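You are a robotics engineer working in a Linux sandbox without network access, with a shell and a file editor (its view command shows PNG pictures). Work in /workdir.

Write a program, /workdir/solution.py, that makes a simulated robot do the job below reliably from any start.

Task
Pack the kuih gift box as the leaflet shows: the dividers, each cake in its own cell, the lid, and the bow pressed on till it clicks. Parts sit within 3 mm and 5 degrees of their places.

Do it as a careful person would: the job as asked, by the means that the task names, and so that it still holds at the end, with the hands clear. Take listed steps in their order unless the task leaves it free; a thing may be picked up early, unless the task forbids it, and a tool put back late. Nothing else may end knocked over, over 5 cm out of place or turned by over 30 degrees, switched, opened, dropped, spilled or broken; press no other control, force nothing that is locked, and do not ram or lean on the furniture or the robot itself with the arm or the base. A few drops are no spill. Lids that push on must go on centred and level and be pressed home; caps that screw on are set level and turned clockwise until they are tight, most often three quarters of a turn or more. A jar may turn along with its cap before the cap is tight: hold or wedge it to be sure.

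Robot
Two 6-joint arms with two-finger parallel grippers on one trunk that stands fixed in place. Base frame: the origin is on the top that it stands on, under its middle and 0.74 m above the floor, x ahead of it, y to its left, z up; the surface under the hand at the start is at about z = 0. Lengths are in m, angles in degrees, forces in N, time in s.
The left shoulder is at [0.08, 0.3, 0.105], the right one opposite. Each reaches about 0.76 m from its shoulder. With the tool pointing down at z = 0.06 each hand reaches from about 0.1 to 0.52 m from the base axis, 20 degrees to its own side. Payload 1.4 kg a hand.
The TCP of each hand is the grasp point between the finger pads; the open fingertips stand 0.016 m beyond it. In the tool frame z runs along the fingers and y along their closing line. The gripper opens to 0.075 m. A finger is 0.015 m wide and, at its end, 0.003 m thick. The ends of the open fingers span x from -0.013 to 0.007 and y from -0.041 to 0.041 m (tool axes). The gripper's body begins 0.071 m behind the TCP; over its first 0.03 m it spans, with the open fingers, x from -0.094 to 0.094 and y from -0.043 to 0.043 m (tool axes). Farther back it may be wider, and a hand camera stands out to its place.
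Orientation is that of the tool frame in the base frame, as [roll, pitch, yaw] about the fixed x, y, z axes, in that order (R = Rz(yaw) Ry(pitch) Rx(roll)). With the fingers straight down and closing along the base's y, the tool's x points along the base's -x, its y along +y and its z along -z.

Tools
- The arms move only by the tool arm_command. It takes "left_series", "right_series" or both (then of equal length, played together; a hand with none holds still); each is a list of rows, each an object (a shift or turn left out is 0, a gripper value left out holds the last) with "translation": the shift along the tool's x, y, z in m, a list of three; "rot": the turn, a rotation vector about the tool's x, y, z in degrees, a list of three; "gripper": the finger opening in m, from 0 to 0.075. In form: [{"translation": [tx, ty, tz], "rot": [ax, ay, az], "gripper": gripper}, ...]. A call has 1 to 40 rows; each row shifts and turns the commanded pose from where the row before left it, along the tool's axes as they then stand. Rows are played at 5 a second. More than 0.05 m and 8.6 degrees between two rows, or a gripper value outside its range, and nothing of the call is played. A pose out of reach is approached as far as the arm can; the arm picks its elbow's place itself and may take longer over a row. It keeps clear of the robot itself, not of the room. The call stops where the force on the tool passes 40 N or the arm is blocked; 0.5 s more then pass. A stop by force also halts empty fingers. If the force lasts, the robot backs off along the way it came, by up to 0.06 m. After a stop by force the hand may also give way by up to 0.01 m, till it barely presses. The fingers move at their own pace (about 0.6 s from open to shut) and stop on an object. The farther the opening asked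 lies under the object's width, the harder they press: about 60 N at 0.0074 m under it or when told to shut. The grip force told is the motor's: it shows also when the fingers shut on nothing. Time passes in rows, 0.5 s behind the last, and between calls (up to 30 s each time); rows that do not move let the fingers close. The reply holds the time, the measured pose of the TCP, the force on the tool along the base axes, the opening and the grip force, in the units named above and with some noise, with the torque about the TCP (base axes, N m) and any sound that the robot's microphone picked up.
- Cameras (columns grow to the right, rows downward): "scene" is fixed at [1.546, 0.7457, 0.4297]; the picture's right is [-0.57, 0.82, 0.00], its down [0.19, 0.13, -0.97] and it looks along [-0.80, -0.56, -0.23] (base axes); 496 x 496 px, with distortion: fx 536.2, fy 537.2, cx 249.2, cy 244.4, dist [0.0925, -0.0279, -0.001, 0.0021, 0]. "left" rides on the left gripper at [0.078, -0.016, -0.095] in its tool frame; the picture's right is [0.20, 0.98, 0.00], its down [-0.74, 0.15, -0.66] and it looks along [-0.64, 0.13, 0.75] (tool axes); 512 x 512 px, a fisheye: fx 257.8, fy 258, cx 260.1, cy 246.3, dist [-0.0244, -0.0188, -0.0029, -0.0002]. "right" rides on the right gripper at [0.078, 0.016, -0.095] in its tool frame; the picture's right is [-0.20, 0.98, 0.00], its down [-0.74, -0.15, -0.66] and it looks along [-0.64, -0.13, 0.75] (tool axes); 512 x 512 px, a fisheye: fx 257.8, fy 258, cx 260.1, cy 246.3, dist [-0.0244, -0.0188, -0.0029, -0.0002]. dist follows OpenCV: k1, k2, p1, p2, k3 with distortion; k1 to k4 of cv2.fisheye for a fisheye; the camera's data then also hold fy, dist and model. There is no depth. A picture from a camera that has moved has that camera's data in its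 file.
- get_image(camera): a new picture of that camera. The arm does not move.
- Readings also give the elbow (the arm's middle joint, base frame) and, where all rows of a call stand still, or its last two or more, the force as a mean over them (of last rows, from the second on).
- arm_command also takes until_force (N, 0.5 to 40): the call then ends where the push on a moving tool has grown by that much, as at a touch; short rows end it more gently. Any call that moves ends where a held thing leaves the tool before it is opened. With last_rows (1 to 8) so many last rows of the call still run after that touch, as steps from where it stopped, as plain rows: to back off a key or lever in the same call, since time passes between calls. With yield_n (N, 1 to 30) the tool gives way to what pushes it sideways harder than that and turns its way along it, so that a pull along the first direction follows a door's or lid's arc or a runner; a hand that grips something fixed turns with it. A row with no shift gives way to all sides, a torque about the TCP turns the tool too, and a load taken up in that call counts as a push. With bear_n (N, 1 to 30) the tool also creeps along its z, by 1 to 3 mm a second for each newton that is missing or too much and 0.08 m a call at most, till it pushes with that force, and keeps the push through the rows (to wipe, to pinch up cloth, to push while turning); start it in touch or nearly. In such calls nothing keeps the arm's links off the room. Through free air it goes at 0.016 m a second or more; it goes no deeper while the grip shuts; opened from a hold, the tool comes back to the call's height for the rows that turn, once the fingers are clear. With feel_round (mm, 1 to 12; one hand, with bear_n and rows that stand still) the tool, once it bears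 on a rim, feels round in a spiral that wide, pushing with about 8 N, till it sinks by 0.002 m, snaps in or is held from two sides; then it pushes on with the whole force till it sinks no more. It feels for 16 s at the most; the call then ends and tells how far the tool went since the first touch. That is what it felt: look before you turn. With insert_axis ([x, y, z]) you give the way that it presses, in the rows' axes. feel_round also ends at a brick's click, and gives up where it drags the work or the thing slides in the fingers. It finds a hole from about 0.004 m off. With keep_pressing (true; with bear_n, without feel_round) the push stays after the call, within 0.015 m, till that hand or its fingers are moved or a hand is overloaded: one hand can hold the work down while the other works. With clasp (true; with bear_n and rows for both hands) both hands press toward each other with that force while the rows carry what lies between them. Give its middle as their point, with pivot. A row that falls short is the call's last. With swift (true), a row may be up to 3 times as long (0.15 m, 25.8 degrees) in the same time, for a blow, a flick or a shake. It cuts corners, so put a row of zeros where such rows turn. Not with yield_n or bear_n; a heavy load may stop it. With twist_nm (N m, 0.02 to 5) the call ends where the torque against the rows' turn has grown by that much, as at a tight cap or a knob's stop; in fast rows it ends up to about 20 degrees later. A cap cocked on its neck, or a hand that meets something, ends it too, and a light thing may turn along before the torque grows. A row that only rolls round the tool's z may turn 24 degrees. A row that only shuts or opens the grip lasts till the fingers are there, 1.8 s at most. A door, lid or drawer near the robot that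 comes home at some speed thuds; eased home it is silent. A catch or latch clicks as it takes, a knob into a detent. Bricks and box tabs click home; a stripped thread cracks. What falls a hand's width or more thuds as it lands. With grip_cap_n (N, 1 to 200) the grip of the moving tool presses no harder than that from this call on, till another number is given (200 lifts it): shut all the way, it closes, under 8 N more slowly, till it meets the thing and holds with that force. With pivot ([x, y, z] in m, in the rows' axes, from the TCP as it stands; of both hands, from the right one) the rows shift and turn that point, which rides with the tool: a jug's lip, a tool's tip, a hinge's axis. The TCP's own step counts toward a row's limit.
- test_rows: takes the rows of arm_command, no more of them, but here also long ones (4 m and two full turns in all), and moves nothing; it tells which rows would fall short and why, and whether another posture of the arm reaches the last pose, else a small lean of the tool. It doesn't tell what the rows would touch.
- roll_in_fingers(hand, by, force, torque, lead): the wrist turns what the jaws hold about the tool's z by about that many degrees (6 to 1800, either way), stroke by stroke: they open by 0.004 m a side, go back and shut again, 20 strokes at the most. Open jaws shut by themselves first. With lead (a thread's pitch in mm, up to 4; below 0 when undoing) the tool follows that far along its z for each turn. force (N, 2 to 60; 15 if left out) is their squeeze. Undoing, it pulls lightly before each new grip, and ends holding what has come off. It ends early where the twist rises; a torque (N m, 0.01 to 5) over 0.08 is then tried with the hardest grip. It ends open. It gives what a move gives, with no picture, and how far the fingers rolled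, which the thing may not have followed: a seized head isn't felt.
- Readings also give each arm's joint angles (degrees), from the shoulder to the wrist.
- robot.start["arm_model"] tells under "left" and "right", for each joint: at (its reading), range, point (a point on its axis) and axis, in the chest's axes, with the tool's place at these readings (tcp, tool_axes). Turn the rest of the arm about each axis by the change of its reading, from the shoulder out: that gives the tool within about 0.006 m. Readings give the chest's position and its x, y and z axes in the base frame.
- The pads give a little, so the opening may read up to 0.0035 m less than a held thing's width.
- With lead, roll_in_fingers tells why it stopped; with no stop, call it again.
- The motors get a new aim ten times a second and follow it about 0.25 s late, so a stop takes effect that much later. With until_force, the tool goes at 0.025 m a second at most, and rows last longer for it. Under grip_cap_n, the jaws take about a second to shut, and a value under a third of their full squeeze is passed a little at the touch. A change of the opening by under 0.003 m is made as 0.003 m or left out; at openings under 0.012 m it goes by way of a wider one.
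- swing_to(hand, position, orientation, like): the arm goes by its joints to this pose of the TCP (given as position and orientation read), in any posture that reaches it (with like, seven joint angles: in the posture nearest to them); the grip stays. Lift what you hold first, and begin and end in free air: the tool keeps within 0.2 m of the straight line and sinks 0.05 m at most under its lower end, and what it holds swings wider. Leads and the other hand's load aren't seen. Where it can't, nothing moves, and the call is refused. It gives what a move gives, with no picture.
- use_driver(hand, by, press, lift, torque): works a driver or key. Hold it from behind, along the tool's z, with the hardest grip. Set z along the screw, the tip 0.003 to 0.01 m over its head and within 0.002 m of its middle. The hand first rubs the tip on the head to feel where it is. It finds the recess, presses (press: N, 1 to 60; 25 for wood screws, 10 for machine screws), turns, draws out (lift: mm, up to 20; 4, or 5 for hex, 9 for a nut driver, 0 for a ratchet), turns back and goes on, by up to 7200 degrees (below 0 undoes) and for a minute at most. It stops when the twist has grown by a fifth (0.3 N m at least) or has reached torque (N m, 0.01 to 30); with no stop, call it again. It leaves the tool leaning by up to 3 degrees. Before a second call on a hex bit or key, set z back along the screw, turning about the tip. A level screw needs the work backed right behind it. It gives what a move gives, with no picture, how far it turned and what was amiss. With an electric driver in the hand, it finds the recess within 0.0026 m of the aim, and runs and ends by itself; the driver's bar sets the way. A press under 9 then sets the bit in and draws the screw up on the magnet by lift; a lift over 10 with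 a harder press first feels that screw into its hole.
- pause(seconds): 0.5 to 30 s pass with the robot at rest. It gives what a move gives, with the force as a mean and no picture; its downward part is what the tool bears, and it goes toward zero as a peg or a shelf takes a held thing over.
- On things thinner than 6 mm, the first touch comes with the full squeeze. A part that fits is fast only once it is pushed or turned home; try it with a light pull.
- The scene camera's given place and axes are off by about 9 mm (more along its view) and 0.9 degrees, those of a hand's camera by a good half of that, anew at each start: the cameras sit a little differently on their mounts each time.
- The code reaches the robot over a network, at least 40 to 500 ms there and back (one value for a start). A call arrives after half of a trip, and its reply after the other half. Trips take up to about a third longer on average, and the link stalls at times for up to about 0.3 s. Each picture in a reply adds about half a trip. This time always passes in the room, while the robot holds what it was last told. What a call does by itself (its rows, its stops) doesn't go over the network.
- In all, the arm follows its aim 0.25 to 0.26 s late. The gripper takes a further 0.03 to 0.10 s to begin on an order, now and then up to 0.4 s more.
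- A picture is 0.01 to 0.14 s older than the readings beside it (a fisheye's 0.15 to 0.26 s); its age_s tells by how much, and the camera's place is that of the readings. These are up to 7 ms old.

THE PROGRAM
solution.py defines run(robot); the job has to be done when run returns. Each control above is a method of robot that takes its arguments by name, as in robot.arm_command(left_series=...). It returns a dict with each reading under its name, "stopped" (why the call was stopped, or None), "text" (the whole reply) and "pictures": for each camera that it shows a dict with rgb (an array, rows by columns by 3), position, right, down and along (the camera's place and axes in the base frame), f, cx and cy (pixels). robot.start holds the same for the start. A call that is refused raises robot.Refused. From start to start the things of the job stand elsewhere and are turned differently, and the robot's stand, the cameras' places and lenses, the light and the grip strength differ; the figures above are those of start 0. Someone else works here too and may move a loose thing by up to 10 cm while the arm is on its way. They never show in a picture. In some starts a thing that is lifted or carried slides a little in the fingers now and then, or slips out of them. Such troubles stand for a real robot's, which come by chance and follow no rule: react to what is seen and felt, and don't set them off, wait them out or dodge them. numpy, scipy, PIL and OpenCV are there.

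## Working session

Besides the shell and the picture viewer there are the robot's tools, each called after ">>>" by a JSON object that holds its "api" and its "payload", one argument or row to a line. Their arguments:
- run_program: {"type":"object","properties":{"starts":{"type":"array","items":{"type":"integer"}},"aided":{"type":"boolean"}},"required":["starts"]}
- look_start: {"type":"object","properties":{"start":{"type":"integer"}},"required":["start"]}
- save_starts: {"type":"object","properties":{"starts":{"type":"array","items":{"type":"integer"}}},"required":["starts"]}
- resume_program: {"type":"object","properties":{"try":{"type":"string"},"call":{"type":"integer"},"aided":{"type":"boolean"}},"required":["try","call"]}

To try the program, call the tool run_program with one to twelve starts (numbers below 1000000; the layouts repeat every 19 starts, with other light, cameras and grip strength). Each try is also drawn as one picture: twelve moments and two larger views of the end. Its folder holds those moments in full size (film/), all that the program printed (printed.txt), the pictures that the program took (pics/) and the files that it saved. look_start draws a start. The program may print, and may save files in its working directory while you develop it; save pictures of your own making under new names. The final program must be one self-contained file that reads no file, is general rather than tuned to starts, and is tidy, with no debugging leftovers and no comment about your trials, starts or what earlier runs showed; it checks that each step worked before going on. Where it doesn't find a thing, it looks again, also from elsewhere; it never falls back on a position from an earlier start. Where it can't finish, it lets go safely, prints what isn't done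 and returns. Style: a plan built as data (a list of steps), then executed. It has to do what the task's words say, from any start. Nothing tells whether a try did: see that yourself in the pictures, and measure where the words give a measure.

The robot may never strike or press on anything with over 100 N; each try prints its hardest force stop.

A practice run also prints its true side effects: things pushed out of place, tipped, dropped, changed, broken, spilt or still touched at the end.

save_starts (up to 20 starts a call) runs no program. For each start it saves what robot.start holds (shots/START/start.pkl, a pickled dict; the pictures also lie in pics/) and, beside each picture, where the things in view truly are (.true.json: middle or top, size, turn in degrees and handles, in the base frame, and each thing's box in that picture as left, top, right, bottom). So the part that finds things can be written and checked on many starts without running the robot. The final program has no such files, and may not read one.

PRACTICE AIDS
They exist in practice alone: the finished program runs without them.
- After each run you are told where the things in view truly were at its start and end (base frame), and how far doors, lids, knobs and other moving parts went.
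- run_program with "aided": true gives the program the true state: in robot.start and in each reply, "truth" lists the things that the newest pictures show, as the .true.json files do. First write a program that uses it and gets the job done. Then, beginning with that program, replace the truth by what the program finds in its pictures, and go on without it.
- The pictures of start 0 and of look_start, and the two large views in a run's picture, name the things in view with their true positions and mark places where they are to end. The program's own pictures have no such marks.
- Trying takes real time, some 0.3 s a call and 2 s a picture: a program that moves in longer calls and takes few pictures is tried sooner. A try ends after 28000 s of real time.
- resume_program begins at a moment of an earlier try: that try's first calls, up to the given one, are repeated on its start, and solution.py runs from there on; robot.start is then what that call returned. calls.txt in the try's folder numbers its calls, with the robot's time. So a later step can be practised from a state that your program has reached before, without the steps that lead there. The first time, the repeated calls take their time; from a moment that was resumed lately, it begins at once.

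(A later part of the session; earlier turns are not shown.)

```bash
cd /workdir/dev; cat src/j_work.py src/k_plan.py
```

```text
# ---------------------------------------------------------------- the work

TRIES = 7
RUN_UP = 6.1 * MM       # gentle fingers shut 3 mm at a time: from this far off they come to rest 3 mm into a soft thing
SET_DOWN = spread(1.5, 1.5, 1.5, 1, 1, 2)       # how far a thing may move as the fingers shut on it or let it go
ON_TABLE = spread(2, 2, .3, .1, .1, 1.5)


def batch(steps):
    """The steps to be done with the box in one place: the dividers, or else all that are left."""
    return [step for step in steps if step.family == 'divider'] or steps


class Packer(Planner):
    """Does the steps of the plan, and checks each."""

    def confirm(self, arm, *things):
        """Makes sure by a picture that these things are there, and about where they were thought to be."""
        expected = [thing.pose for thing in things]
        self.look(arm, *things)
        for thing, pose in zip(things, expected):
            if thing.missed or thing.seen < self.looks - 1:
                raise Setback(f'the {thing.kind} is not seen', thing)
            if thing.parent is not arm.tool and self.astray(thing, pose, .012, 10 * DEG):
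                raise Setback(f'the {thing.kind} is not where it was')

    @staticmethod
    def astray(thing, pose, *limits):
        """Whether a thing is farther from a pose than a distance or an angle, in all turns of its symmetry."""
        spin = yaw_of(inv(pose) @ thing.pose)
        spin -= wrap(spin, thing.period) * (thing.period > 45 * DEG)
        return (apart(pose @ about(2, spin), thing.pose) > limits).any()

    def shift_tool(self, arm, *goals, stride=.01):
        if arm.line(*goals, stride=stride):
            raise Setback('the hand was stopped')

    def lower(self, arm, *goals, within=6 * MM, stride=.004):
        """Lowers a held part slowly, and makes sure that it has not come to rest on something."""
        self.shift_tool(arm, *goals, stride=stride)
        if (arm.pose - goals[-1])[2, 3] > within:
            raise Setback(f'the {arm.held.kind} is caught on its way down')

    def back_off(self, arm):
        """Lifts the tool clear: straight up, or backward too where the reach runs out."""
        upward = raised(arm.pose, .05)
        if arm.strain(arm.joints_for(upward)) < .6:
            self.shift_tool(arm, upward)
        else:
            self.shift_tool(arm, *[raised(arm.pose, *lift) for lift in PICK_LIFTS[1:]], stride=.008)

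    @staticmethod
    def grips(arm, hold):
        """Whether the shut fingers have a thing of the right width between them."""
        if hold.shut:
            return arm.opening < hold.width + 4 * MM and (arm.opening > hold.shut + MM or arm.squeeze > 2)
        return .35 * hold.width < arm.opening < hold.width + 4 * MM and arm.squeeze > 5

    def seize(self, arm, thing, grasp):
        """Brings the open fingers round a thing, looking on the way, and shuts them."""
        hold, gape = HOLDS[thing.kind], self.gape(thing)
        self.go(self.use(arm), arm.joints_for(raised(thing.pose @ grasp, *PICK_LIFTS[-1])), grip=gape)
        self.confirm(arm, thing)
        self.shift_tool(arm, raised(thing.pose @ grasp, *PICK_LIFTS[1]))
        self.confirm(arm, thing)
        arm.settle(thing.pose @ grasp, MM * (1 + arm.strain(arm.q)))
        if hold.shut:
            arm.grip(hold.width + RUN_UP)
        arm.grip(hold.shut, hold.force)
        if not self.grips(arm, hold):
            arm.grip(gape)
            raise Setback(f'the grip on the {thing.kind} is amiss', thing)
        arm.held, thing.home = thing, arm.pose
        squared = untwist(inv(arm.pose) @ thing.pose @ grasp) * [1, 0, 1, 0, 1, 0]
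        thing.put(arm.tool, arm.pose @ twist(squared) @ inv(grasp), np.zeros(6))
        self.belief.loosen(thing, .6 * thing.play())

    def release(self, arm, parent, spare=8 * MM):
        thing, arm.held = arm.held, None
        thing.put(parent, thing.pose, SET_DOWN)
        arm.grip(HOLDS[thing.kind].width + spare)

    def lay_flat(self, thing, doubt, parent=None):
        pose = thing.pose
        thing.put(parent, flat(*pose[:2, 3], yaw_of(pose), self.level(thing.kind, pose)), doubt)

    def stage(self, steps, haul=None):
        """Slides the box by its wall to where these steps are in good reach, and out of the way of a haul."""
        stand = self.stand(steps, haul)
        if stand:
            path, arm, grasp, relabel = stand
            if (apart(path[0], path[-1]) > (.02, 2 * DEG)).any():
                self.seize(arm, self.box, grasp)
                self.shift_tool(arm, *raised(path[1:] @ grasp, 1.5 * MM), path[-1] @ grasp, stride=.012)
                self.release(arm, None, 14 * MM)
                self.lay_flat(self.box, ON_TABLE)
                self.back_off(arm)
                self.confirm(arm, self.box)
            self.box.relabel(relabel)

    def stroke(self, haul):
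        """Slides a flat thing along with a fingertip that bears lightly on it."""
        arm, thing = self.use(haul.arm), haul.thing
        grasp, moves = inv(haul.path[0]) @ haul.poses[0], haul.path @ inv(haul.path[0])
        self.go(arm, arm.joints_for(raised(thing.pose @ grasp, *PICK_LIFTS[-1])), grip=haul.opening)
        self.confirm(arm, thing)
        self.shift_tool(arm, raised(thing.pose @ grasp, *PICK_LIFTS[1]))
        self.confirm(arm, thing)
        start = thing.pose
        arm.settle(raised(start @ grasp, 6 * MM), MM)
        self.shift_tool(arm, raised(start @ grasp, -10 * MM), stride=.004)
        if abs(arm.pose - start @ grasp)[2, 3] > 4.5 * MM:
            raise Setback(f'the fingertip has missed the {thing.kind}', thing)
        thing.home = start if thing.home is None else thing.home
        touch = arm.pose
        stopped = arm.line(*raised(moves @ start @ grasp, -10 * MM)[1:], stride=.007)
        thing.put(None, frame((arm.pose - touch)[:3, 3] * [1, 1, 0]) @ start, ROUGH / 2)
        if stopped:
            raise Setback('the hand was stopped', thing)
        self.back_off(arm)
        self.inspect(thing)

    def draw(self, thing, lack, steps):
        """Slides a flat thing, stroke by stroke, till it lacks next to nothing; the box makes way if need be."""
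        for _ in range(4):
            if lack(thing.pose) < .02:
                return
            haul, unhindered = self.haul(thing, lack), self.haul(thing, lack, self.box)
            if unhindered and unhindered.cost < (haul.cost - .015 if haul else np.inf):
                self.stage(steps, unhindered)
                haul = self.haul(thing, lack)
            if haul is None:
                return
            self.stroke(haul)

    def draw_rack(self, steps):
        wrists = np.array([(x, y, 0) for _, y in SLOTS for x in (-205, 205)]) * MM
        self.draw(self.rack, lambda poses: self.beyond(apply(poses, wrists), .472), steps)

    def draw_lid(self, steps):
        self.draw(self.lid, lambda poses: self.beyond(apply(poses, np.zeros((2, 3))), .6), steps)

    def return_rack(self, steps):
        def lack(poses):
            return np.maximum(norm((poses - self.rack.home)[..., :3, 3]) - .01, 0)

        if self.rack.home is not None:
            self.draw(self.rack, lack, steps)
            if lack(self.rack.pose) > .035:
                print('The rack could not be put back.')

    def bearing(self, way, offset):
        """The tool pose that has the held part at its place, but for an offset in the place's axes."""
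        return self.seat(way.thing, way.place) @ offset @ inv(way.thing.local)

    def seat(self, thing, place):
        """A place in the base frame; the bow's goes by the lid as it truly sits."""
        pose = self.box.pose @ place
        return frame(apply(self.lid.pose, [(0, 0, STUD_FOOT)])[0], pose[:3, :3]) if thing is self.bow else pose

    def set_cake(self, way):
        arm = way.arm
        self.shift_tool(arm, self.bearing(way, shift(z=.04)))
        self.confirm(arm, way.thing, self.box)
        self.lower(arm, self.bearing(way, shift(z=.038)), self.bearing(way, shift(z=.005)), stride=.008)
        arm.settle(self.bearing(way, shift(z=.003)), .7 * MM)
        arm.line(self.bearing(way, shift(z=-MM)))
        self.release(arm, self.box)
        self.lay_flat(way.thing, ON_TABLE, self.box)

    def slot_divider(self, way):
        """Dips the far end in behind the rim, leads it to the far wall and lowers the near end after it."""
        arm, ahead = way.arm, -np.sign(way.grasp[0, 0])

        def pose(height, along, dip):
            far_end = shift(ahead * LENGTH / 2)
            return self.bearing(way, shift(ahead * along, 0, height - FLOOR) @ far_end @ about(1, ahead * dip * DEG) @ inv(far_end))

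        self.shift_tool(arm, pose(.05, -.009, 2), pose(.036, -.009, 4.5))
        for height in (.033, .032):
            self.confirm(arm, way.thing, self.box)
            arm.settle(pose(height, -.009, 4.5), MM, .12)
        heights = FLOOR + np.arange(0, .011, MM)
        q = arm.joints_for(np.array([pose(height, 0, 0) for height in heights]))
        low = heights[np.argmax(np.r_[self.room(arm, q, .011)[:-1] > MM, True])]
        self.shift_tool(arm, pose(.032, .002, 4.5), stride=.004)
        self.lower(arm, pose(.031, .003, 0), pose(.02, .003, 0))
        self.lower(arm, pose(low - 2 * MM, .002, 0), within=7 * MM)
        self.release(arm, self.box)
        way.thing.put(self.box, self.box.pose @ way.place, IN_SLOTS)

    def press_on(self, way):
        """Lowers the lid or the bow onto its seat, centred and level; the lid is pressed home as it is held."""
        arm, under = way.arm, self.lid if way.thing is self.bow else self.box
        self.shift_tool(arm, self.bearing(way, shift(z=.024)))
        for height in (.019, .018):
            self.confirm(arm, way.thing, under)
            arm.settle(self.bearing(way, shift(z=height)), .7 * MM, way.thing.shape.radius)
        self.shift_tool(arm, self.bearing(way, shift(z=.004)), stride=.004)
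        self.clicked = arm.press(15 if way.thing is self.lid else 2) and way.thing is self.bow
        self.release(arm, self.box, 12 * MM)

    def click_bow(self):
        """Presses on the bow's top with the shut fingertips till it clicks."""
        top = lambda: apply(self.bow.pose, [(0, 0, self.bow.shape.high[2])])[0]
        arm, pose = self.poke(top())
        self.go(self.use(arm), arm.joints_for(raised(pose, .03)))
        arm.grip(0, 20)
        self.confirm(arm, self.bow, self.lid)
        pose = frame(top() - (pose @ [.003, 0, .0145, 0])[:3], pose[:3, :3])
        arm.settle(raised(pose, .005))
        self.shift_tool(arm, pose)
        self.clicked = arm.press(37)
        self.back_off(arm)
        self.look(arm, self.bow, self.lid)

    def sits(self, step, within=2.2 * MM):
        """Whether the step's part is seen at its place; before saying no, looks again from elsewhere."""
        thing = self.packed.get(step)
        if thing is None or thing.parent is not self.box:
            return False
        for again in (False, True):
            if again or thing.seen != self.looks or step.family == 'divider':
                self.inspect(thing)
            if step.family == 'divider':
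                ends = apply(inv(self.box.pose @ step.place) @ thing.pose, brick((-.085, .085), [0], [HEIGHT]))
                if (abs(ends[:, 1:] - [0, HEIGHT]) < 3.5 * MM).all():
                    thing.put(self.box, self.box.pose @ step.place, SNUG)
                    return True
            elif not self.astray(thing, self.seat(thing, step.place), within, 3.5 * DEG):
                return True
        return False

    def choose(self, step, ahead):
        """A way to do a step; the lid or the box is first brought within reach where that is needed."""
        way = self.way(step)
        if step.kind == 'lid' and self.lid.parent is None and not (way and way.cost < 1.5):
            self.draw_lid([step])
            way = self.way(step)
        if way is None:
            self.stage(batch([step, *ahead]))
            way = self.way(step)
        if way is None:
            raise Setback(f'there is no way to take the {step.kind} to its place', *self.spares(step))
        return way

    def bring(self, step, way):
        """Takes a part and brings it to its place."""
        arm, thing = way.arm, way.thing
        if arm.held is None:
            self.seize(arm, thing, way.grasp)
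            self.packed[step] = thing
            self.back_off(arm)
            self.confirm(arm, thing)
        self.go(self.use(arm), arm.joints_for(self.bearing(way, shift(z=PUT_LIFTS[-1][0]))))
        self.confirm(arm, thing, self.lid if thing is self.bow else self.box)
        dict(divider=self.slot_divider, cake=self.set_cake, lid=self.press_on, bow=self.press_on)[step.family](way)
        self.back_off(arm)
        self.look(arm, thing, *[self.box] * (not self.covered(self.box)))

    def pack(self, step, ahead):
        """Does a step, unless it is done, and checks it."""
        within = dict(lid=3.5, bow=3.5).get(step.kind, 2.2) * MM
        if not self.sits(step, within):
            self.bring(step, self.choose(step, ahead))
            if not self.sits(step, within):
                raise Setback(f'the {step.kind} does not sit right')
        if step.kind == 'bow' and not self.clicked:
            self.click_bow()
            if not (self.clicked and self.sits(step, within)):
                raise Setback('the bow has not clicked home')

    def recover(self, doubted):
        """Gets the hands clear after a setback, and looks for what is in doubt."""
        for arm in self.arms:
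            thing = arm.held
            if thing:
                arm.send(arm.aim[None].repeat(4, 0))
            if thing is self.box:
                self.release(arm, None, 14 * MM)
                self.lay_flat(thing, ON_TABLE)
            elif thing and not self.grips(arm, HOLDS[thing.kind]):
                arm.held, doubted = None, {thing, *doubted}
                self.lay_flat(thing, ROUGH)
            if arm.pose[2, 3] < .07:
                self.back_off(arm)
        for thing in doubted:
            arm = self.holder(thing)
            if arm:
                self.park(arm)
                if self.look(arm, thing):
                    continue
                self.put_back(arm)
            self.inspect(thing)

    def put_back(self, arm):
        """Returns a held part to where it was taken from."""
        thing = arm.held
        self.go(self.use(arm), arm.joints_for(raised(thing.home, *PICK_LIFTS[-1])))
        self.shift_tool(arm, *[raised(thing.home, *lift) for lift in PICK_LIFTS[1::-1]], stride=.004)
        self.release(arm, None)
        self.lay_flat(thing, 3 * ON_TABLE)
        self.back_off(arm)

    def persist(self, job, *details):
        """Does a job, and takes it up afresh after a setback."""
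        doubted = None
        for self.setbacks in range(TRIES):
            try:
                if doubted is not None:
                    self.recover(doubted)
                return job(*details)
            except (Setback, self.robot.Refused) as setback:
                print('Setback:', setback)
                doubted = getattr(setback, 'doubted', ())
        raise Setback('too many setbacks')

    def do(self, plan, k):
        step, ahead = plan[k], plan[k + 1:]
        if step.family in ('divider', 'cake') and step.family != plan[k - 1].family:
            alike = batch(plan[k:])
            for chore in [self.draw_rack] if step.family == 'divider' else [self.return_rack, self.draw_lid]:
                self.persist(chore, alike)
            self.persist(self.stage, alike)
        for earlier in plan[:k] * (step.kind == 'lid'):
            if earlier.family == 'cake':
                self.persist(self.pack, earlier, [])
        self.persist(self.pack, step, ahead)

    def let_go(self):
        """Puts back what a hand still holds, and tucks both arms in."""
        for arm in self.arms:
            try:
                self.persist(self.withdraw, arm)
            except Setback:
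                print(f'The {arm.side} arm could not be tucked in.')

    def withdraw(self, arm):
        if arm.held:
            self.put_back(arm)
        if arm.pose[2, 3] < .07:
            self.back_off(arm)
        self.park(arm)
# ---------------------------------------------------------------- the plan

@dataclass(eq=False)
class Step:
    """One part of the leaflet: its picture's number, the kind of part and its place in the box's axes."""
    picture: int
    kind: str
    place: np.ndarray

    @property
    def family(self):
        return self.kind.split()[-1]


def in_cell(picture, tint, column, row):
    return Step(picture, tint + ' cake', shift(column * PITCH, row * PITCH, FLOOR))


PLAN = [
    Step(2, 'yellow divider', flat(0, PITCH / 2, 0, FLOOR)),
    Step(2, 'yellow divider', flat(0, -PITCH / 2, 0, FLOOR)),
    Step(3, 'white divider', flat(PITCH / 2, 0, np.pi / 2, FLOOR)),
    Step(3, 'white divider', flat(-PITCH / 2, 0, np.pi / 2, FLOOR)),
    in_cell(4, 'yellow', 1, 1), in_cell(4, 'pink', 0, 1), in_cell(4, 'blue', -1, 1),
    in_cell(5, 'red', 0, 0), in_cell(5, 'green', 1, 0), in_cell(5, 'green', -1, 0),
    in_cell(6, 'blue', 1, -1), in_cell(6, 'pink', 0, -1), in_cell(6, 'yellow', -1, -1),
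    Step(7, 'lid', shift(z=LID_SEAT)),
    Step(8, 'bow', shift(z=LID_SEAT + STUD_FOOT)),
]


def run(robot):
    packer, left = Packer(robot), list(PLAN)
    try:
        packer.rise()
        packer.persist(packer.survey)
        for k in range(len(PLAN)):
            packer.do(PLAN, k)
            left.pop(0)
    except Setback as setback:
        print(f'Gave up: {setback}. Not done:', ', '.join(f'{step.kind} (picture {step.picture})' for step in left))
    packer.let_go()
    if not left:
        print('The box is packed.')
```

```bash
cd /workdir/dev; cat src/c_seeing.py src/d_belief.py
```

```text
# ---------------------------------------------------------------- pictures

PALETTE = np.array(list(COLOUR.values()), float)
LUMA = np.array([.3, .59, .11])
SCATTER = .3 ** 2 * PALETTE[:, :, None] * PALETTE[:, None] + 9 ** 2 * np.eye(3)


def contrasts():
    """For each pair of stuffs, the mix of red, green and blue that steps by one between them in any shade."""
    step = PALETTE[:, None] - PALETTE
    mix = np.linalg.solve(SCATTER[:, None] + SCATTER, step[..., None])[..., 0]
    power = (mix * step).sum(-1, keepdims=True)
    mix, plainness = mix / np.maximum(power, 1.5), np.clip(power[..., 0] / 8, .1, 1) * (power[..., 0] > .2)
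    for lit, behind in [(top, 'shade') for top in ('pink', 'yellow', 'blue', 'green')] + [('yellow', 'lemon')]:
        pair = STUFF.index(lit), STUFF.index(behind)
        mix[pair], plainness[pair] = 2 * LUMA / (PALETTE[pair[0]] @ LUMA), .6
    return mix, plainness


CONTRAST, PLAINNESS = contrasts()
HUES = dict(blue=(90, 165, .25), pink=(10, 65, .33), red=(-40, 10, .5), yellow=(-102, -45, .27),
            green=(-142, -102, .3), ribbon=(-178, -138, .3))    # from and to in degrees, least saturation


class View:
    """A fisheye picture, balanced on the table's colour. Points are given in the camera's axes."""

    def __init__(self, picture, pose, balance):
        self.focus = np.array([picture['f'], picture['fy']])
        self.centre, self.bend = np.array([picture['cx'], picture['cy']]), np.r_[picture['dist'][::-1], 1]
        rgb = picture['rgb'].astype(np.float32)
        self.pixels = np.dstack(np.meshgrid(*map(np.arange, rgb.shape[1::-1])))
        self.lit = (norm(self.pixels - self.centre) < 262).astype(np.uint8)
        self.clear = self.lit.copy()
        self.balance = self.table_colour(rgb[::4, ::4], pose, balance)
        self.image = rgb * (PALETTE[0] / self.balance).astype(np.float32)

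    def table_colour(self, rgb, pose, known):
        rays = self.rays(self.pixels[::4, ::4]) @ pose[:3, :3].T
        red, green, blue = np.moveaxis(rgb + 1, -1, 0)
        pink = ((rays[..., 2] < -pose[2, 3]) & (green > 50) & (red > 1.06 * green) & (red < 1.5 * green)
                & (red * blue > 1.02 * green ** 2) & (blue < 1.15 * green))
        if pink.sum() < 100:
            return known
        return np.median(rgb[pink & (green >= np.median(green[pink]))], axis=0)

    def project(self, points):
        r = np.hypot(points[..., 0], points[..., 1]) + 1e-12
        angle = np.arctan2(r, points[..., 2])
        scale = angle * np.polyval(self.bend, np.minimum(angle, 1.3) ** 2) / r
        return points[..., :2] * scale[..., None] * self.focus + self.centre

    def rays(self, pixels):
        xy = (pixels - self.centre) / self.focus
        angle = r = norm(xy)[..., None] + 1e-12
        for _ in range(6):
            angle = r / np.polyval(self.bend, np.minimum(angle, 1.3) ** 2)
        return np.concatenate([xy * np.sin(angle) / r, np.cos(angle)], -1)

    @staticmethod
    def sample(image, pixels, how=cv2.INTER_LINEAR):
        count = pixels.size // 2
        spots = np.zeros((count // 512 + 1, 512, 2), np.float32)
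        spots.reshape(-1, 2)[:count] = pixels.reshape(-1, 2)
        values = cv2.remap(image, spots, None, how).reshape((-1,) + image.shape[2:])
        return values[:count].reshape(pixels.shape[:-1] + image.shape[2:])

    def sees(self, pixels):
        return self.sample(self.clear, pixels, cv2.INTER_NEAREST) > 0

    def cover(self, shape, pose, margin=3):
        """Marks the pixels as hidden that a shape stands in front of."""
        t = np.linspace(0, 1, 16)[:, None, None]
        for k in range(len(shape.stuff)):
            edges = shape.edges[shape.owners == k]
            points = apply(pose, (edges[:, 0] * (1 - t) + edges[:, 1] * t).reshape(-1, 3))
            points = points[points[:, 2] > .05 * norm(points)]
            if len(points):
                hull = cv2.convexHull(self.project(points).round().astype(np.int32))
                cv2.fillConvexPoly(self.clear, hull, 0)
                cv2.polylines(self.clear, [hull], True, 0, 2 * margin)

    def soft(self):
        return cv2.GaussianBlur(self.image, None, 1.5)

    def tints(self):
        """For each tint a picture that tells how much each pixel has it, from 0 to 1."""
        image = cv2.GaussianBlur(self.image, None, .7)
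        red, green, blue = np.moveaxis(np.log(image + 8), -1, 0)
        warm, cool, light = red - green - .08, blue - green + .06, image.mean(-1)
        hue, strength = np.arctan2(cool, warm) / DEG, np.hypot(warm, cool)
        tints = {name: (hue > low) & (hue < high) & (strength > least) for name, (low, high, least) in HUES.items()}
        tints.update(table=(warm > .065) & (warm < .32) & (abs(cool + .03) < .14) & (light > 60),
                     dark=(light < 70) & (strength < .35), pale=(warm < .07) & (strength < .38) & (light > 55),
                     bright=np.clip(image[..., 1] / cv2.blur(image[..., 1], (25, 25)) - .8, 0, .5) * 2,
                     gilt=np.clip((cv2.medianBlur(cool, 5) + cv2.blur(cool, (15, 15))) / 2 - cool - .02, 0, .08) / .08)
        tints['paper'] = tints['pale'] & (light > .7 * cv2.dilate(light, np.ones((31, 31))))
        return {name: cv2.GaussianBlur(tint.astype(np.float32), None, .8) for name, tint in tints.items()}

    def spot(self, look, camera, free, places, count):
        """The likeliest poses of a thing with this look at the given places, judged by the free pixels."""
        period, rows = look
        free = free.astype(np.float32)

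        def rate(poses, tint, wanted, points):
            pixels = self.project(apply(inv(camera) @ poses, np.array(points) * MM))
            seen, has = self.sample(free, pixels), self.sample(self.tints[tint], pixels)
            return ((seen * (has if wanted else 1 - has)).mean(-1) + .05) / (seen.mean(-1) + .25)

        poses = flat(*places.T, np.arctan2(*(camera[:2, 3] - places).T[::-1]))
        poses = poses[rate(poses, *rows[0]) > .45]
        if period == 360:
            poses = poses[np.argsort(norm(poses[:, :3, 3] - camera[:3, 3]))[:1500]]
        turns = about(2, np.arange(0, period or 1, 6) * DEG)
        scores = np.ones((len(turns), len(poses)))
        for done, row in enumerate(rows, 1):
            alive = np.nonzero(scores > .3 ** done * .5)
            scores[alive] *= rate(poses[alive[1]] @ turns[alive[0]], *row)
            scores[scores < .45 ** len(rows)] = 0
        found, apart = [], max(norm(np.array(rows[1][2])[:, :2]).mean() * MM / 2, .03)
        while len(found) < count and scores.size and scores.max() > 0:
            turn, place = np.unravel_index(scores.argmax(), scores.shape)
            found.append((poses[place] @ turns[turn], scores.max() ** (1 / len(rows))))
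            scores[:, norm(poses[:, :3, 3] - poses[place, :3, 3]) < apart] = 0
        return found

    def agreement(self, shape, pose, scene):
        """How many pixels of a shape should show, and the share of them that have its tints."""
        corners = self.project(apply(pose, np.concatenate(shape.corners))).clip(0, 511)
        low, size = corners.min(0), np.ptp(corners, axis=0) + 1e-6
        pixels = low + size * np.random.default_rng(0).random((1200, 2))
        pixels = pixels[self.sees(pixels)]
        rays = self.rays(pixels)
        depth, stuff = first_hit([(shape, pose)], rays)
        shows = np.isfinite(depth)
        shows[shows] = depth[shows] < first_hit(scene, rays[shows])[0]
        has = [self.sample(self.tints[tint], pixels[shows & (stuff == STUFF.index(name))]) / usual
               for name, (tint, usual) in TINT_OF.items() if STUFF.index(name) in shape.stuff]
        has = np.concatenate(has + [np.zeros(0)])
        return len(has) * size.prod() / 1200, has.sum() / max(len(has), 1)


def first_hit(scene, rays):
    """Distance and stuff of what each camera ray meets first in a scene: a list of (shape, pose)."""
    depth, stuff = np.full(len(rays), np.inf), np.full(len(rays), STUFF.index('far'))
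    for shape, pose in scene:
        far, met = shape.hit(-pose[:3, 3] @ pose[:3, :3], rays @ pose[:3, :3])
        depth, stuff = np.minimum(depth, far), np.where(far < depth, met, stuff)
    return depth, stuff


class Outline:
    """Points along the visible outline of a shape, with the colour step to be expected across each."""

    def __init__(self, view, shape, pose, scene):
        eye = -pose[:3, 3] @ pose[:3, :3]
        facing = np.einsum('nkj,nj->nk', shape.edges[:, 2:], eye - shape.edges[:, 0])
        rim = (facing[:, 0] * facing[:, 1] < 0) & shape.traced[shape.owners]
        edges, owners = shape.edges[rim], shape.owners[rim]
        lengths = norm(view.project(apply(pose, edges[:, 1])) - view.project(apply(pose, edges[:, 0])))
        ends = np.cumsum(np.minimum(lengths, 300))
        gap = np.clip(ends[-1] / 400, 2, 5)
        steps = np.interp(np.arange(.5 * gap, ends[-1] + gap / 2, gap), np.r_[0, ends], np.arange(len(ends) + 1))
        index = np.minimum(steps.astype(int), len(ends) - 1)
        a, b, n1, n2 = np.moveaxis(edges[index], 1, 0)
        points = a + (b - a) * (steps - index)[:, None]
        out = unit(np.cross(b - a, points - eye))
        out *= np.sign((out * (n1 + n2)).sum(1))[:, None]
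        far = norm(points - eye)
        on, beside = apply(pose, points), apply(pose, points + out * far[:, None] * 1.5 / view.focus[0])
        depth, back = first_hit([(shape, pose), *scene], unit(np.r_[on, beside]))
        stuff, back = shape.stuff[owners[index]], back[len(on):]
        face = np.where(facing[rim][index, :1] > 0, n1, n2)
        mirrors = (stuff == STUFF.index('card')) & (face[:, 2] < .5) & ((face * (eye - points)).sum(1) < .6 * far)
        keep = (view.sees(view.project(on)) & (depth[:len(on)] > far - .8 * MM) & ~mirrors
                & (depth[len(on):] > far - 4 * MM) & (PLAINNESS[stuff, back] > 0))
        self.view, self.gap = view, gap
        self.points, self.along, self.out = points[keep], unit(b - a)[keep], out[keep]
        self.stuff, self.back = stuff[keep], back[keep]
        self.contrast = CONTRAST[self.stuff, self.back]

    def pixels(self, pose):
        """Where the points lie in the picture, and their outward normals there."""
        at, ahead, outside = (self.view.project(apply(pose, self.points + 1e-4 * step))
                              for step in (0, self.along, self.out))
        normal = unit((ahead - at)[..., ::-1] * [1, -1])
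        return at, normal * np.sign(((outside - at) * normal).sum(-1, keepdims=True))

    def score(self, poses, width, most=70):
        """How well the colours on both sides of the outline agree, for each of a stack of poses."""
        pick = slice(None, None, len(self.points) // most + 1)
        normal = self.pixels(poses[0])[1][pick]
        at = self.view.project(apply(poses, self.points[pick]))
        inside, outside = at - width * normal, at + width * normal
        step = self.view.sample(self.view.soft, inside) - self.view.sample(self.view.soft, outside)
        step = np.clip((step * self.contrast[pick]).sum(-1), -.3, .7) / .7
        return np.where(self.view.sees(inside) & self.view.sees(outside), step, .15).mean(-1)

    def seek(self, pose, reach):
        """For each point the likeliest edge within reach pixels: (place, normal, trust).

        Colour tells which edge it is; brightness, which the camera keeps sharper, tells just where it lies.
        """
        at, normal = self.pixels(pose)
        offsets = np.arange(-2 * reach - 8, 2 * reach + 9) / 2
        line = at[:, None] + offsets[:, None] * normal[:, None]
        along = normal[:, None, ::-1] * [1, -1]
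        colours = sum(self.view.sample(self.view.image, line + k * along) for k in (-1, 0, 1)) / 3
        colours[~self.view.sees(line)] = np.nan
        slopes = (colours[:, :-6] + 2 * colours[:, 1:-5] + colours[:, 2:-4]
                  - colours[:, 4:-2] - 2 * colours[:, 5:-1] - colours[:, 6:]) / 4
        offsets = offsets[4:-4]
        near = np.exp(-(offsets / reach) ** 2) * (abs(offsets) <= reach)
        rough, height = summit(np.einsum('nsc,nc->ns', slopes, self.contrast), offsets, .5, near)
        step = (PALETTE[self.stuff] - PALETTE[self.back]) @ LUMA
        light = np.sign(step[:, None]) * (slopes @ LUMA)
        fine, sharp = summit(light, offsets, 60, np.exp(-((offsets - rough[:, None]) / 2) ** 2))
        offset = np.where((abs(step) > 40) & (sharp > 20) & (abs(fine - rough) < 2.8), fine, rough)
        return at + offset[:, None] * normal, normal, np.clip((height - .05) / .15, 0, 1)


def summit(curves, places, most, liking):
    """The place and the height of each curve's best peak; heights count up to a limit, and as they are liked."""
    before, middle, after = curves[:, :-2], curves[:, 1:-1], curves[:, 2:]
    peaks = np.where((middle >= before) & (middle > after) & (liking > 0), middle, 0)
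    best = (np.clip(peaks, 0, most) * liking).argmax(1)
    a, b, c, peak = (np.nan_to_num(v[np.arange(len(best)), best]) for v in (before, middle, after, peaks))
    return places[best] + .5 * np.clip((a - c) / np.minimum(2 * (a - 2 * b + c), -1e-6), -.5, .5), peak


class Match:
    """A shape's pose in a view, found from a guess with this covariance (as a twist in the shape's axes).

    offset is the twist from the guess, weight its information matrix, share the part of the outline seen.
    """

    def __init__(self, view, shape, guess, doubt, scene):
        self.offset, self.weight, self.share, self.length = np.zeros(6), np.zeros((6, 6)), 0., 0.
        trace = lambda: Outline(view, shape, guess @ twist(self.offset), scene)
        outline, prior = trace(), np.linalg.inv(doubt)
        if len(outline.points) < 12:
            return
        self.search(outline, guess, doubt)
        for reach in (5, 4, 3, 2, 2):
            if reach in (5, 3):
                outline = trace()
            if len(outline.points) < 12:
                return
            edge, normal, trust = outline.seek(guess @ twist(self.offset), reach)
            poses = guess @ twist(self.offset + 1e-6 * np.eye(7, 6, -1))
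            misses = ((view.project(apply(poses, outline.points)) - edge) * normal).sum(-1)
            miss, J, step = misses[0], (misses[1:] - misses[0]).T / 1e-6, np.zeros(6)
            for width in np.array([3, 2, 1.5, 1, 1, 1]) * max(reach / 4, .7):
                w = trust / (1 + ((miss + J @ step) / width) ** 2) ** 2 * outline.gap / 10
                self.weight = J.T @ (J * w[:, None])
                step = -np.linalg.solve(self.weight + prior, J.T @ (w * miss) + prior @ self.offset)
            self.offset = self.offset + step
        self.outline, self.miss, self.trust = outline, miss + J @ step, trust
        self.share = np.average(trust * (abs(self.miss) < 1.2), weights=PLAINNESS[outline.stuff, outline.back])
        self.length = len(miss) * outline.gap
        self.pull = prior @ self.offset + self.weight @ self.offset

    def search(self, outline, guess, doubt):
        """Narrows a wide guess down by drawing poses and keeping those that fit the picture best."""
        draws, prior, cloud = np.random.default_rng(0), np.linalg.inv(doubt), doubt
        for _ in range(5):
            offsets = self.offset + draws.normal(size=(500, 6)) @ np.linalg.cholesky(cloud).T * 1.3
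            offsets[0] = self.offset
            poses = guess @ twist(offsets)
            scatter = norm(outline.view.project(apply(poses[:40], outline.points[::5])).std(0)).mean()
            if scatter < 1.8:
                return
            score = outline.score(poses, np.clip(scatter / 5, 1.5, 4))
            best = offsets[np.argsort(.008 * (offsets @ prior * offsets).sum(1) - score)[:15]]
            self.offset = best[:3].mean(0) if scatter < 4 else best[0]
            cloud = .7 * np.cov(best.T) + .1 * cloud
# ---------------------------------------------------------------- what is known

class Belief:
    """One Kalman filter over the errors of both arms, their cameras and the places of all things."""

    def __init__(self):
        self.cover, self.members = np.zeros((0, 0)), []

    def join(self, member, sigma):
        known = len(self.cover)
        self.cover = np.pad(self.cover, (0, len(sigma)))
        self.members.append(member)
        member.slot = slice(known, len(self.cover))
        self.loosen(member, sigma)

    def loosen(self, member, sigma, keep=1.):
        """Adds doubt to a member's part of the state; keep is how much of the old error lasts."""
        self.cover[member.slot] *= keep
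        self.cover[:, member.slot] *= keep
        self.cover[member.slot, member.slot] += covariance(sigma)

    def fuse(self, J, weight, pull):
        """Takes in a measurement of J @ state that is given in information form."""
        PJ = self.cover @ J.T
        gain = PJ @ np.linalg.inv(np.eye(len(J)) + weight @ J @ PJ)
        self.cover = self.cover - gain @ weight @ PJ.T
        self.cover = (self.cover + self.cover.T) / 2
        for member in self.members:
            member.correct(gain[member.slot] @ pull)


class Node:
    """A pose that is held relative to a parent node (None: the robot's base frame)."""

    def __init__(self, belief, parent, local, sigma):
        self.belief, self.parent, self.local = belief, parent, local
        belief.join(self, sigma)

    @property
    def pose(self):
        return self.local if self.parent is None else self.parent.pose @ self.local

    def jacobian(self):
        """How the node moves, as a twist in the base frame, with each number of the filter's state."""
        J = np.zeros((6, len(self.belief.cover))) if self.parent is None else self.parent.jacobian()
        J[:, self.slot] += adjoint(self.pose)
        return J

    def correct(self, change):
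        self.local = self.local @ twist(change)

    def relabel(self, turn):
        """Turns the node's axes about their z, as a symmetric thing allows."""
        cover, A = self.belief.cover, adjoint(about(2, -turn))
        self.local = self.local @ about(2, turn)
        cover[self.slot] = A @ cover[self.slot]
        cover[:, self.slot] = cover[:, self.slot] @ A.T

    def put(self, parent, pose, sigma):
        """Starts afresh at this pose in the base frame, riding on another parent."""
        self.parent, self.local = parent, pose if parent is None else inv(parent.pose) @ pose
        self.belief.loosen(self, sigma, keep=0)


class Chain:
    """An arm's nominal kinematics, in closed form and for stacks of poses.

    Joints: heading, shoulder (from upright), elbow (from straight), wrist pitch, wrist yaw, roll.
    """

    def __init__(self, model, chest):
        joints = [0, 1, 3, 4, 5, 6]
        points, axes = np.array(model['point'])[joints] + chest, np.array(model['axis'])[joints]
        tool = frame(np.array(model['tcp']) + chest, np.array(model['tool_axes']).T)
        wrist = points[5] + axes[5] * ((points[4] - points[5]) @ axes[5])
        self.base = points[0] * [1, 1, 0]
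        self.shoulder = np.array([norm((points[1] - points[0])[:2]), points[1, 2]])
        self.lengths = norm(np.diff([*points[1:4], wrist], axis=0))
        self.tip = (tool[:3, 3] - wrist) @ tool[:3, :3]
        sense = np.sign([axes[0, 2], 1, 1, 1, axes[4] @ tool[:3, 0], axes[5] @ tool[:3, 2]])
        travel = (np.array(model['range']).T - model['at'])[:, joints] * DEG
        self.low, self.high = np.sort(self.joints(tool) + sense * travel, axis=0)

    def joints(self, tool):
        """The joint angles for a tool pose; the elbow is straight (0) where it is out of reach."""
        wrist = tool[..., :3, 3] - tool[..., :3, :3] @ self.tip - self.base
        heading = np.arctan2(wrist[..., 1], wrist[..., 0])
        M = about(2, -heading) @ tool
        pitch = np.arctan2(M[..., 0, 2], M[..., 2, 2]) % (2 * np.pi)
        upper, fore, last = self.lengths
        r = norm(wrist[..., :2]) - self.shoulder[0] - last * np.sin(pitch)
        z = wrist[..., 2] - self.shoulder[1] - last * np.cos(pitch)
        elbow = np.arccos(np.clip((r * r + z * z - upper ** 2 - fore ** 2) / (2 * upper * fore), -1, 1))
        lean = np.arctan2(r, z) - np.arctan2(fore * np.sin(elbow), upper + fore * np.cos(elbow))
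        return np.stack([heading, lean, elbow, pitch - lean - elbow, -np.arcsin(np.clip(M[..., 1, 2], -1, 1)),
                         np.arctan2(M[..., 1, 0], M[..., 1, 1])], -1)

    def links(self, q):
        """The places of the shoulder, the elbow and the two wrist joints."""
        angles = np.cumsum(q[..., 1:4], -1)
        steps = self.lengths[:, None] * np.stack([np.sin(angles), np.cos(angles)], -1)
        r, z = np.moveaxis(self.shoulder + np.tri(4, 3, -1) @ steps, -1, 0)
        return self.base + np.stack([r * np.cos(q[..., :1]), r * np.sin(q[..., :1]), z], -1)

    def tool(self, q):
        turn = about(2, q[..., 0]) @ about(1, q[..., 1:4].sum(-1)) @ about(0, q[..., 4]) @ about(2, q[..., 5])
        return frame(self.links(q)[..., 3, :]) @ turn @ frame(self.tip)

    def loads(self, q):
        """The weight's torque on each joint (N m), roughly."""
        links, heading = self.links(q), np.stack([np.cos(q[..., 0]), np.sin(q[..., 0])], -1)
        hand = apply(self.tool(q), [(-.03, 0, -.09)])
        r = (np.concatenate([links, hand], -2)[..., :2] * heading[..., None, :]).sum(-1)
        weights = np.array([0, 10, 7, 6, 7])
        return np.stack([(r[..., k + 1:] - r[..., k:k + 1]) @ weights[k + 1:] for k in range(3)], -1)


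class Flange:
    """The tool as it truly stands for given motor angles: joint offsets, sag and a shifted base."""

    LASH = .08 * DEG

    def __init__(self, belief, chain, q):
        self.chain, self.q, self.lash = chain, q, 0.
        self.base = Node(belief, None, frame(chain.base + [.0028, 0, -.0018]) @ about(1, -.75 * DEG),
                         spread(2, 2, 2, .2, .2, .1))
        self.errors = np.array([0, .2, -.3, 0, 0, 0, .05, .055, .3]) * DEG
        belief.join(self, np.array([.5, .4, .4, 2.8, 1.5, 1.8, .03, .03, .1]) * DEG)
        # The arm is set up so that joint offsets leave the TCP in place when it points down at mid reach.
        middle = chain.joints(frame(chain.base + [.33, 0, .1]) @ about(1, np.pi))
        self.pinned = (chain.tool(middle + 1e-6 * np.eye(6)) - chain.tool(middle))[:, :3, 3].T / 1e-6

    def correct(self, change):
        self.errors = self.errors + change

    def bent(self, q):
        """True minus read joint angles."""
        return self.errors[:6] + (self.errors[6:] * self.chain.loads(q)) @ np.eye(3, 6, 1) + self.lash * np.eye(6)[0]

    def mounting(self):
        return self.base.pose @ frame(-self.chain.base - self.pinned @ self.errors[:6])

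    def pose_at(self, q):
        return self.mounting() @ self.chain.tool(q + self.bent(q))

    def joints_for(self, pose):
        q = self.chain.joints(inv(self.mounting()) @ pose)
        return q - self.bent(q - self.bent(q))

    @property
    def pose(self):
        return self.pose_at(self.q)

    def jacobian(self):
        poses = self.mounting() @ self.chain.tool(self.q + self.bent(self.q) + 1e-6 * np.eye(7, 6, -1))
        screws = untwist(poses[1:] @ inv(poses[0])).T / 1e-6
        J = self.base.jacobian()
        J[:, self.slot] = np.c_[screws - np.eye(6, 3) @ self.pinned, screws[:, 1:4] * self.chain.loads(self.q)]
        return J
```

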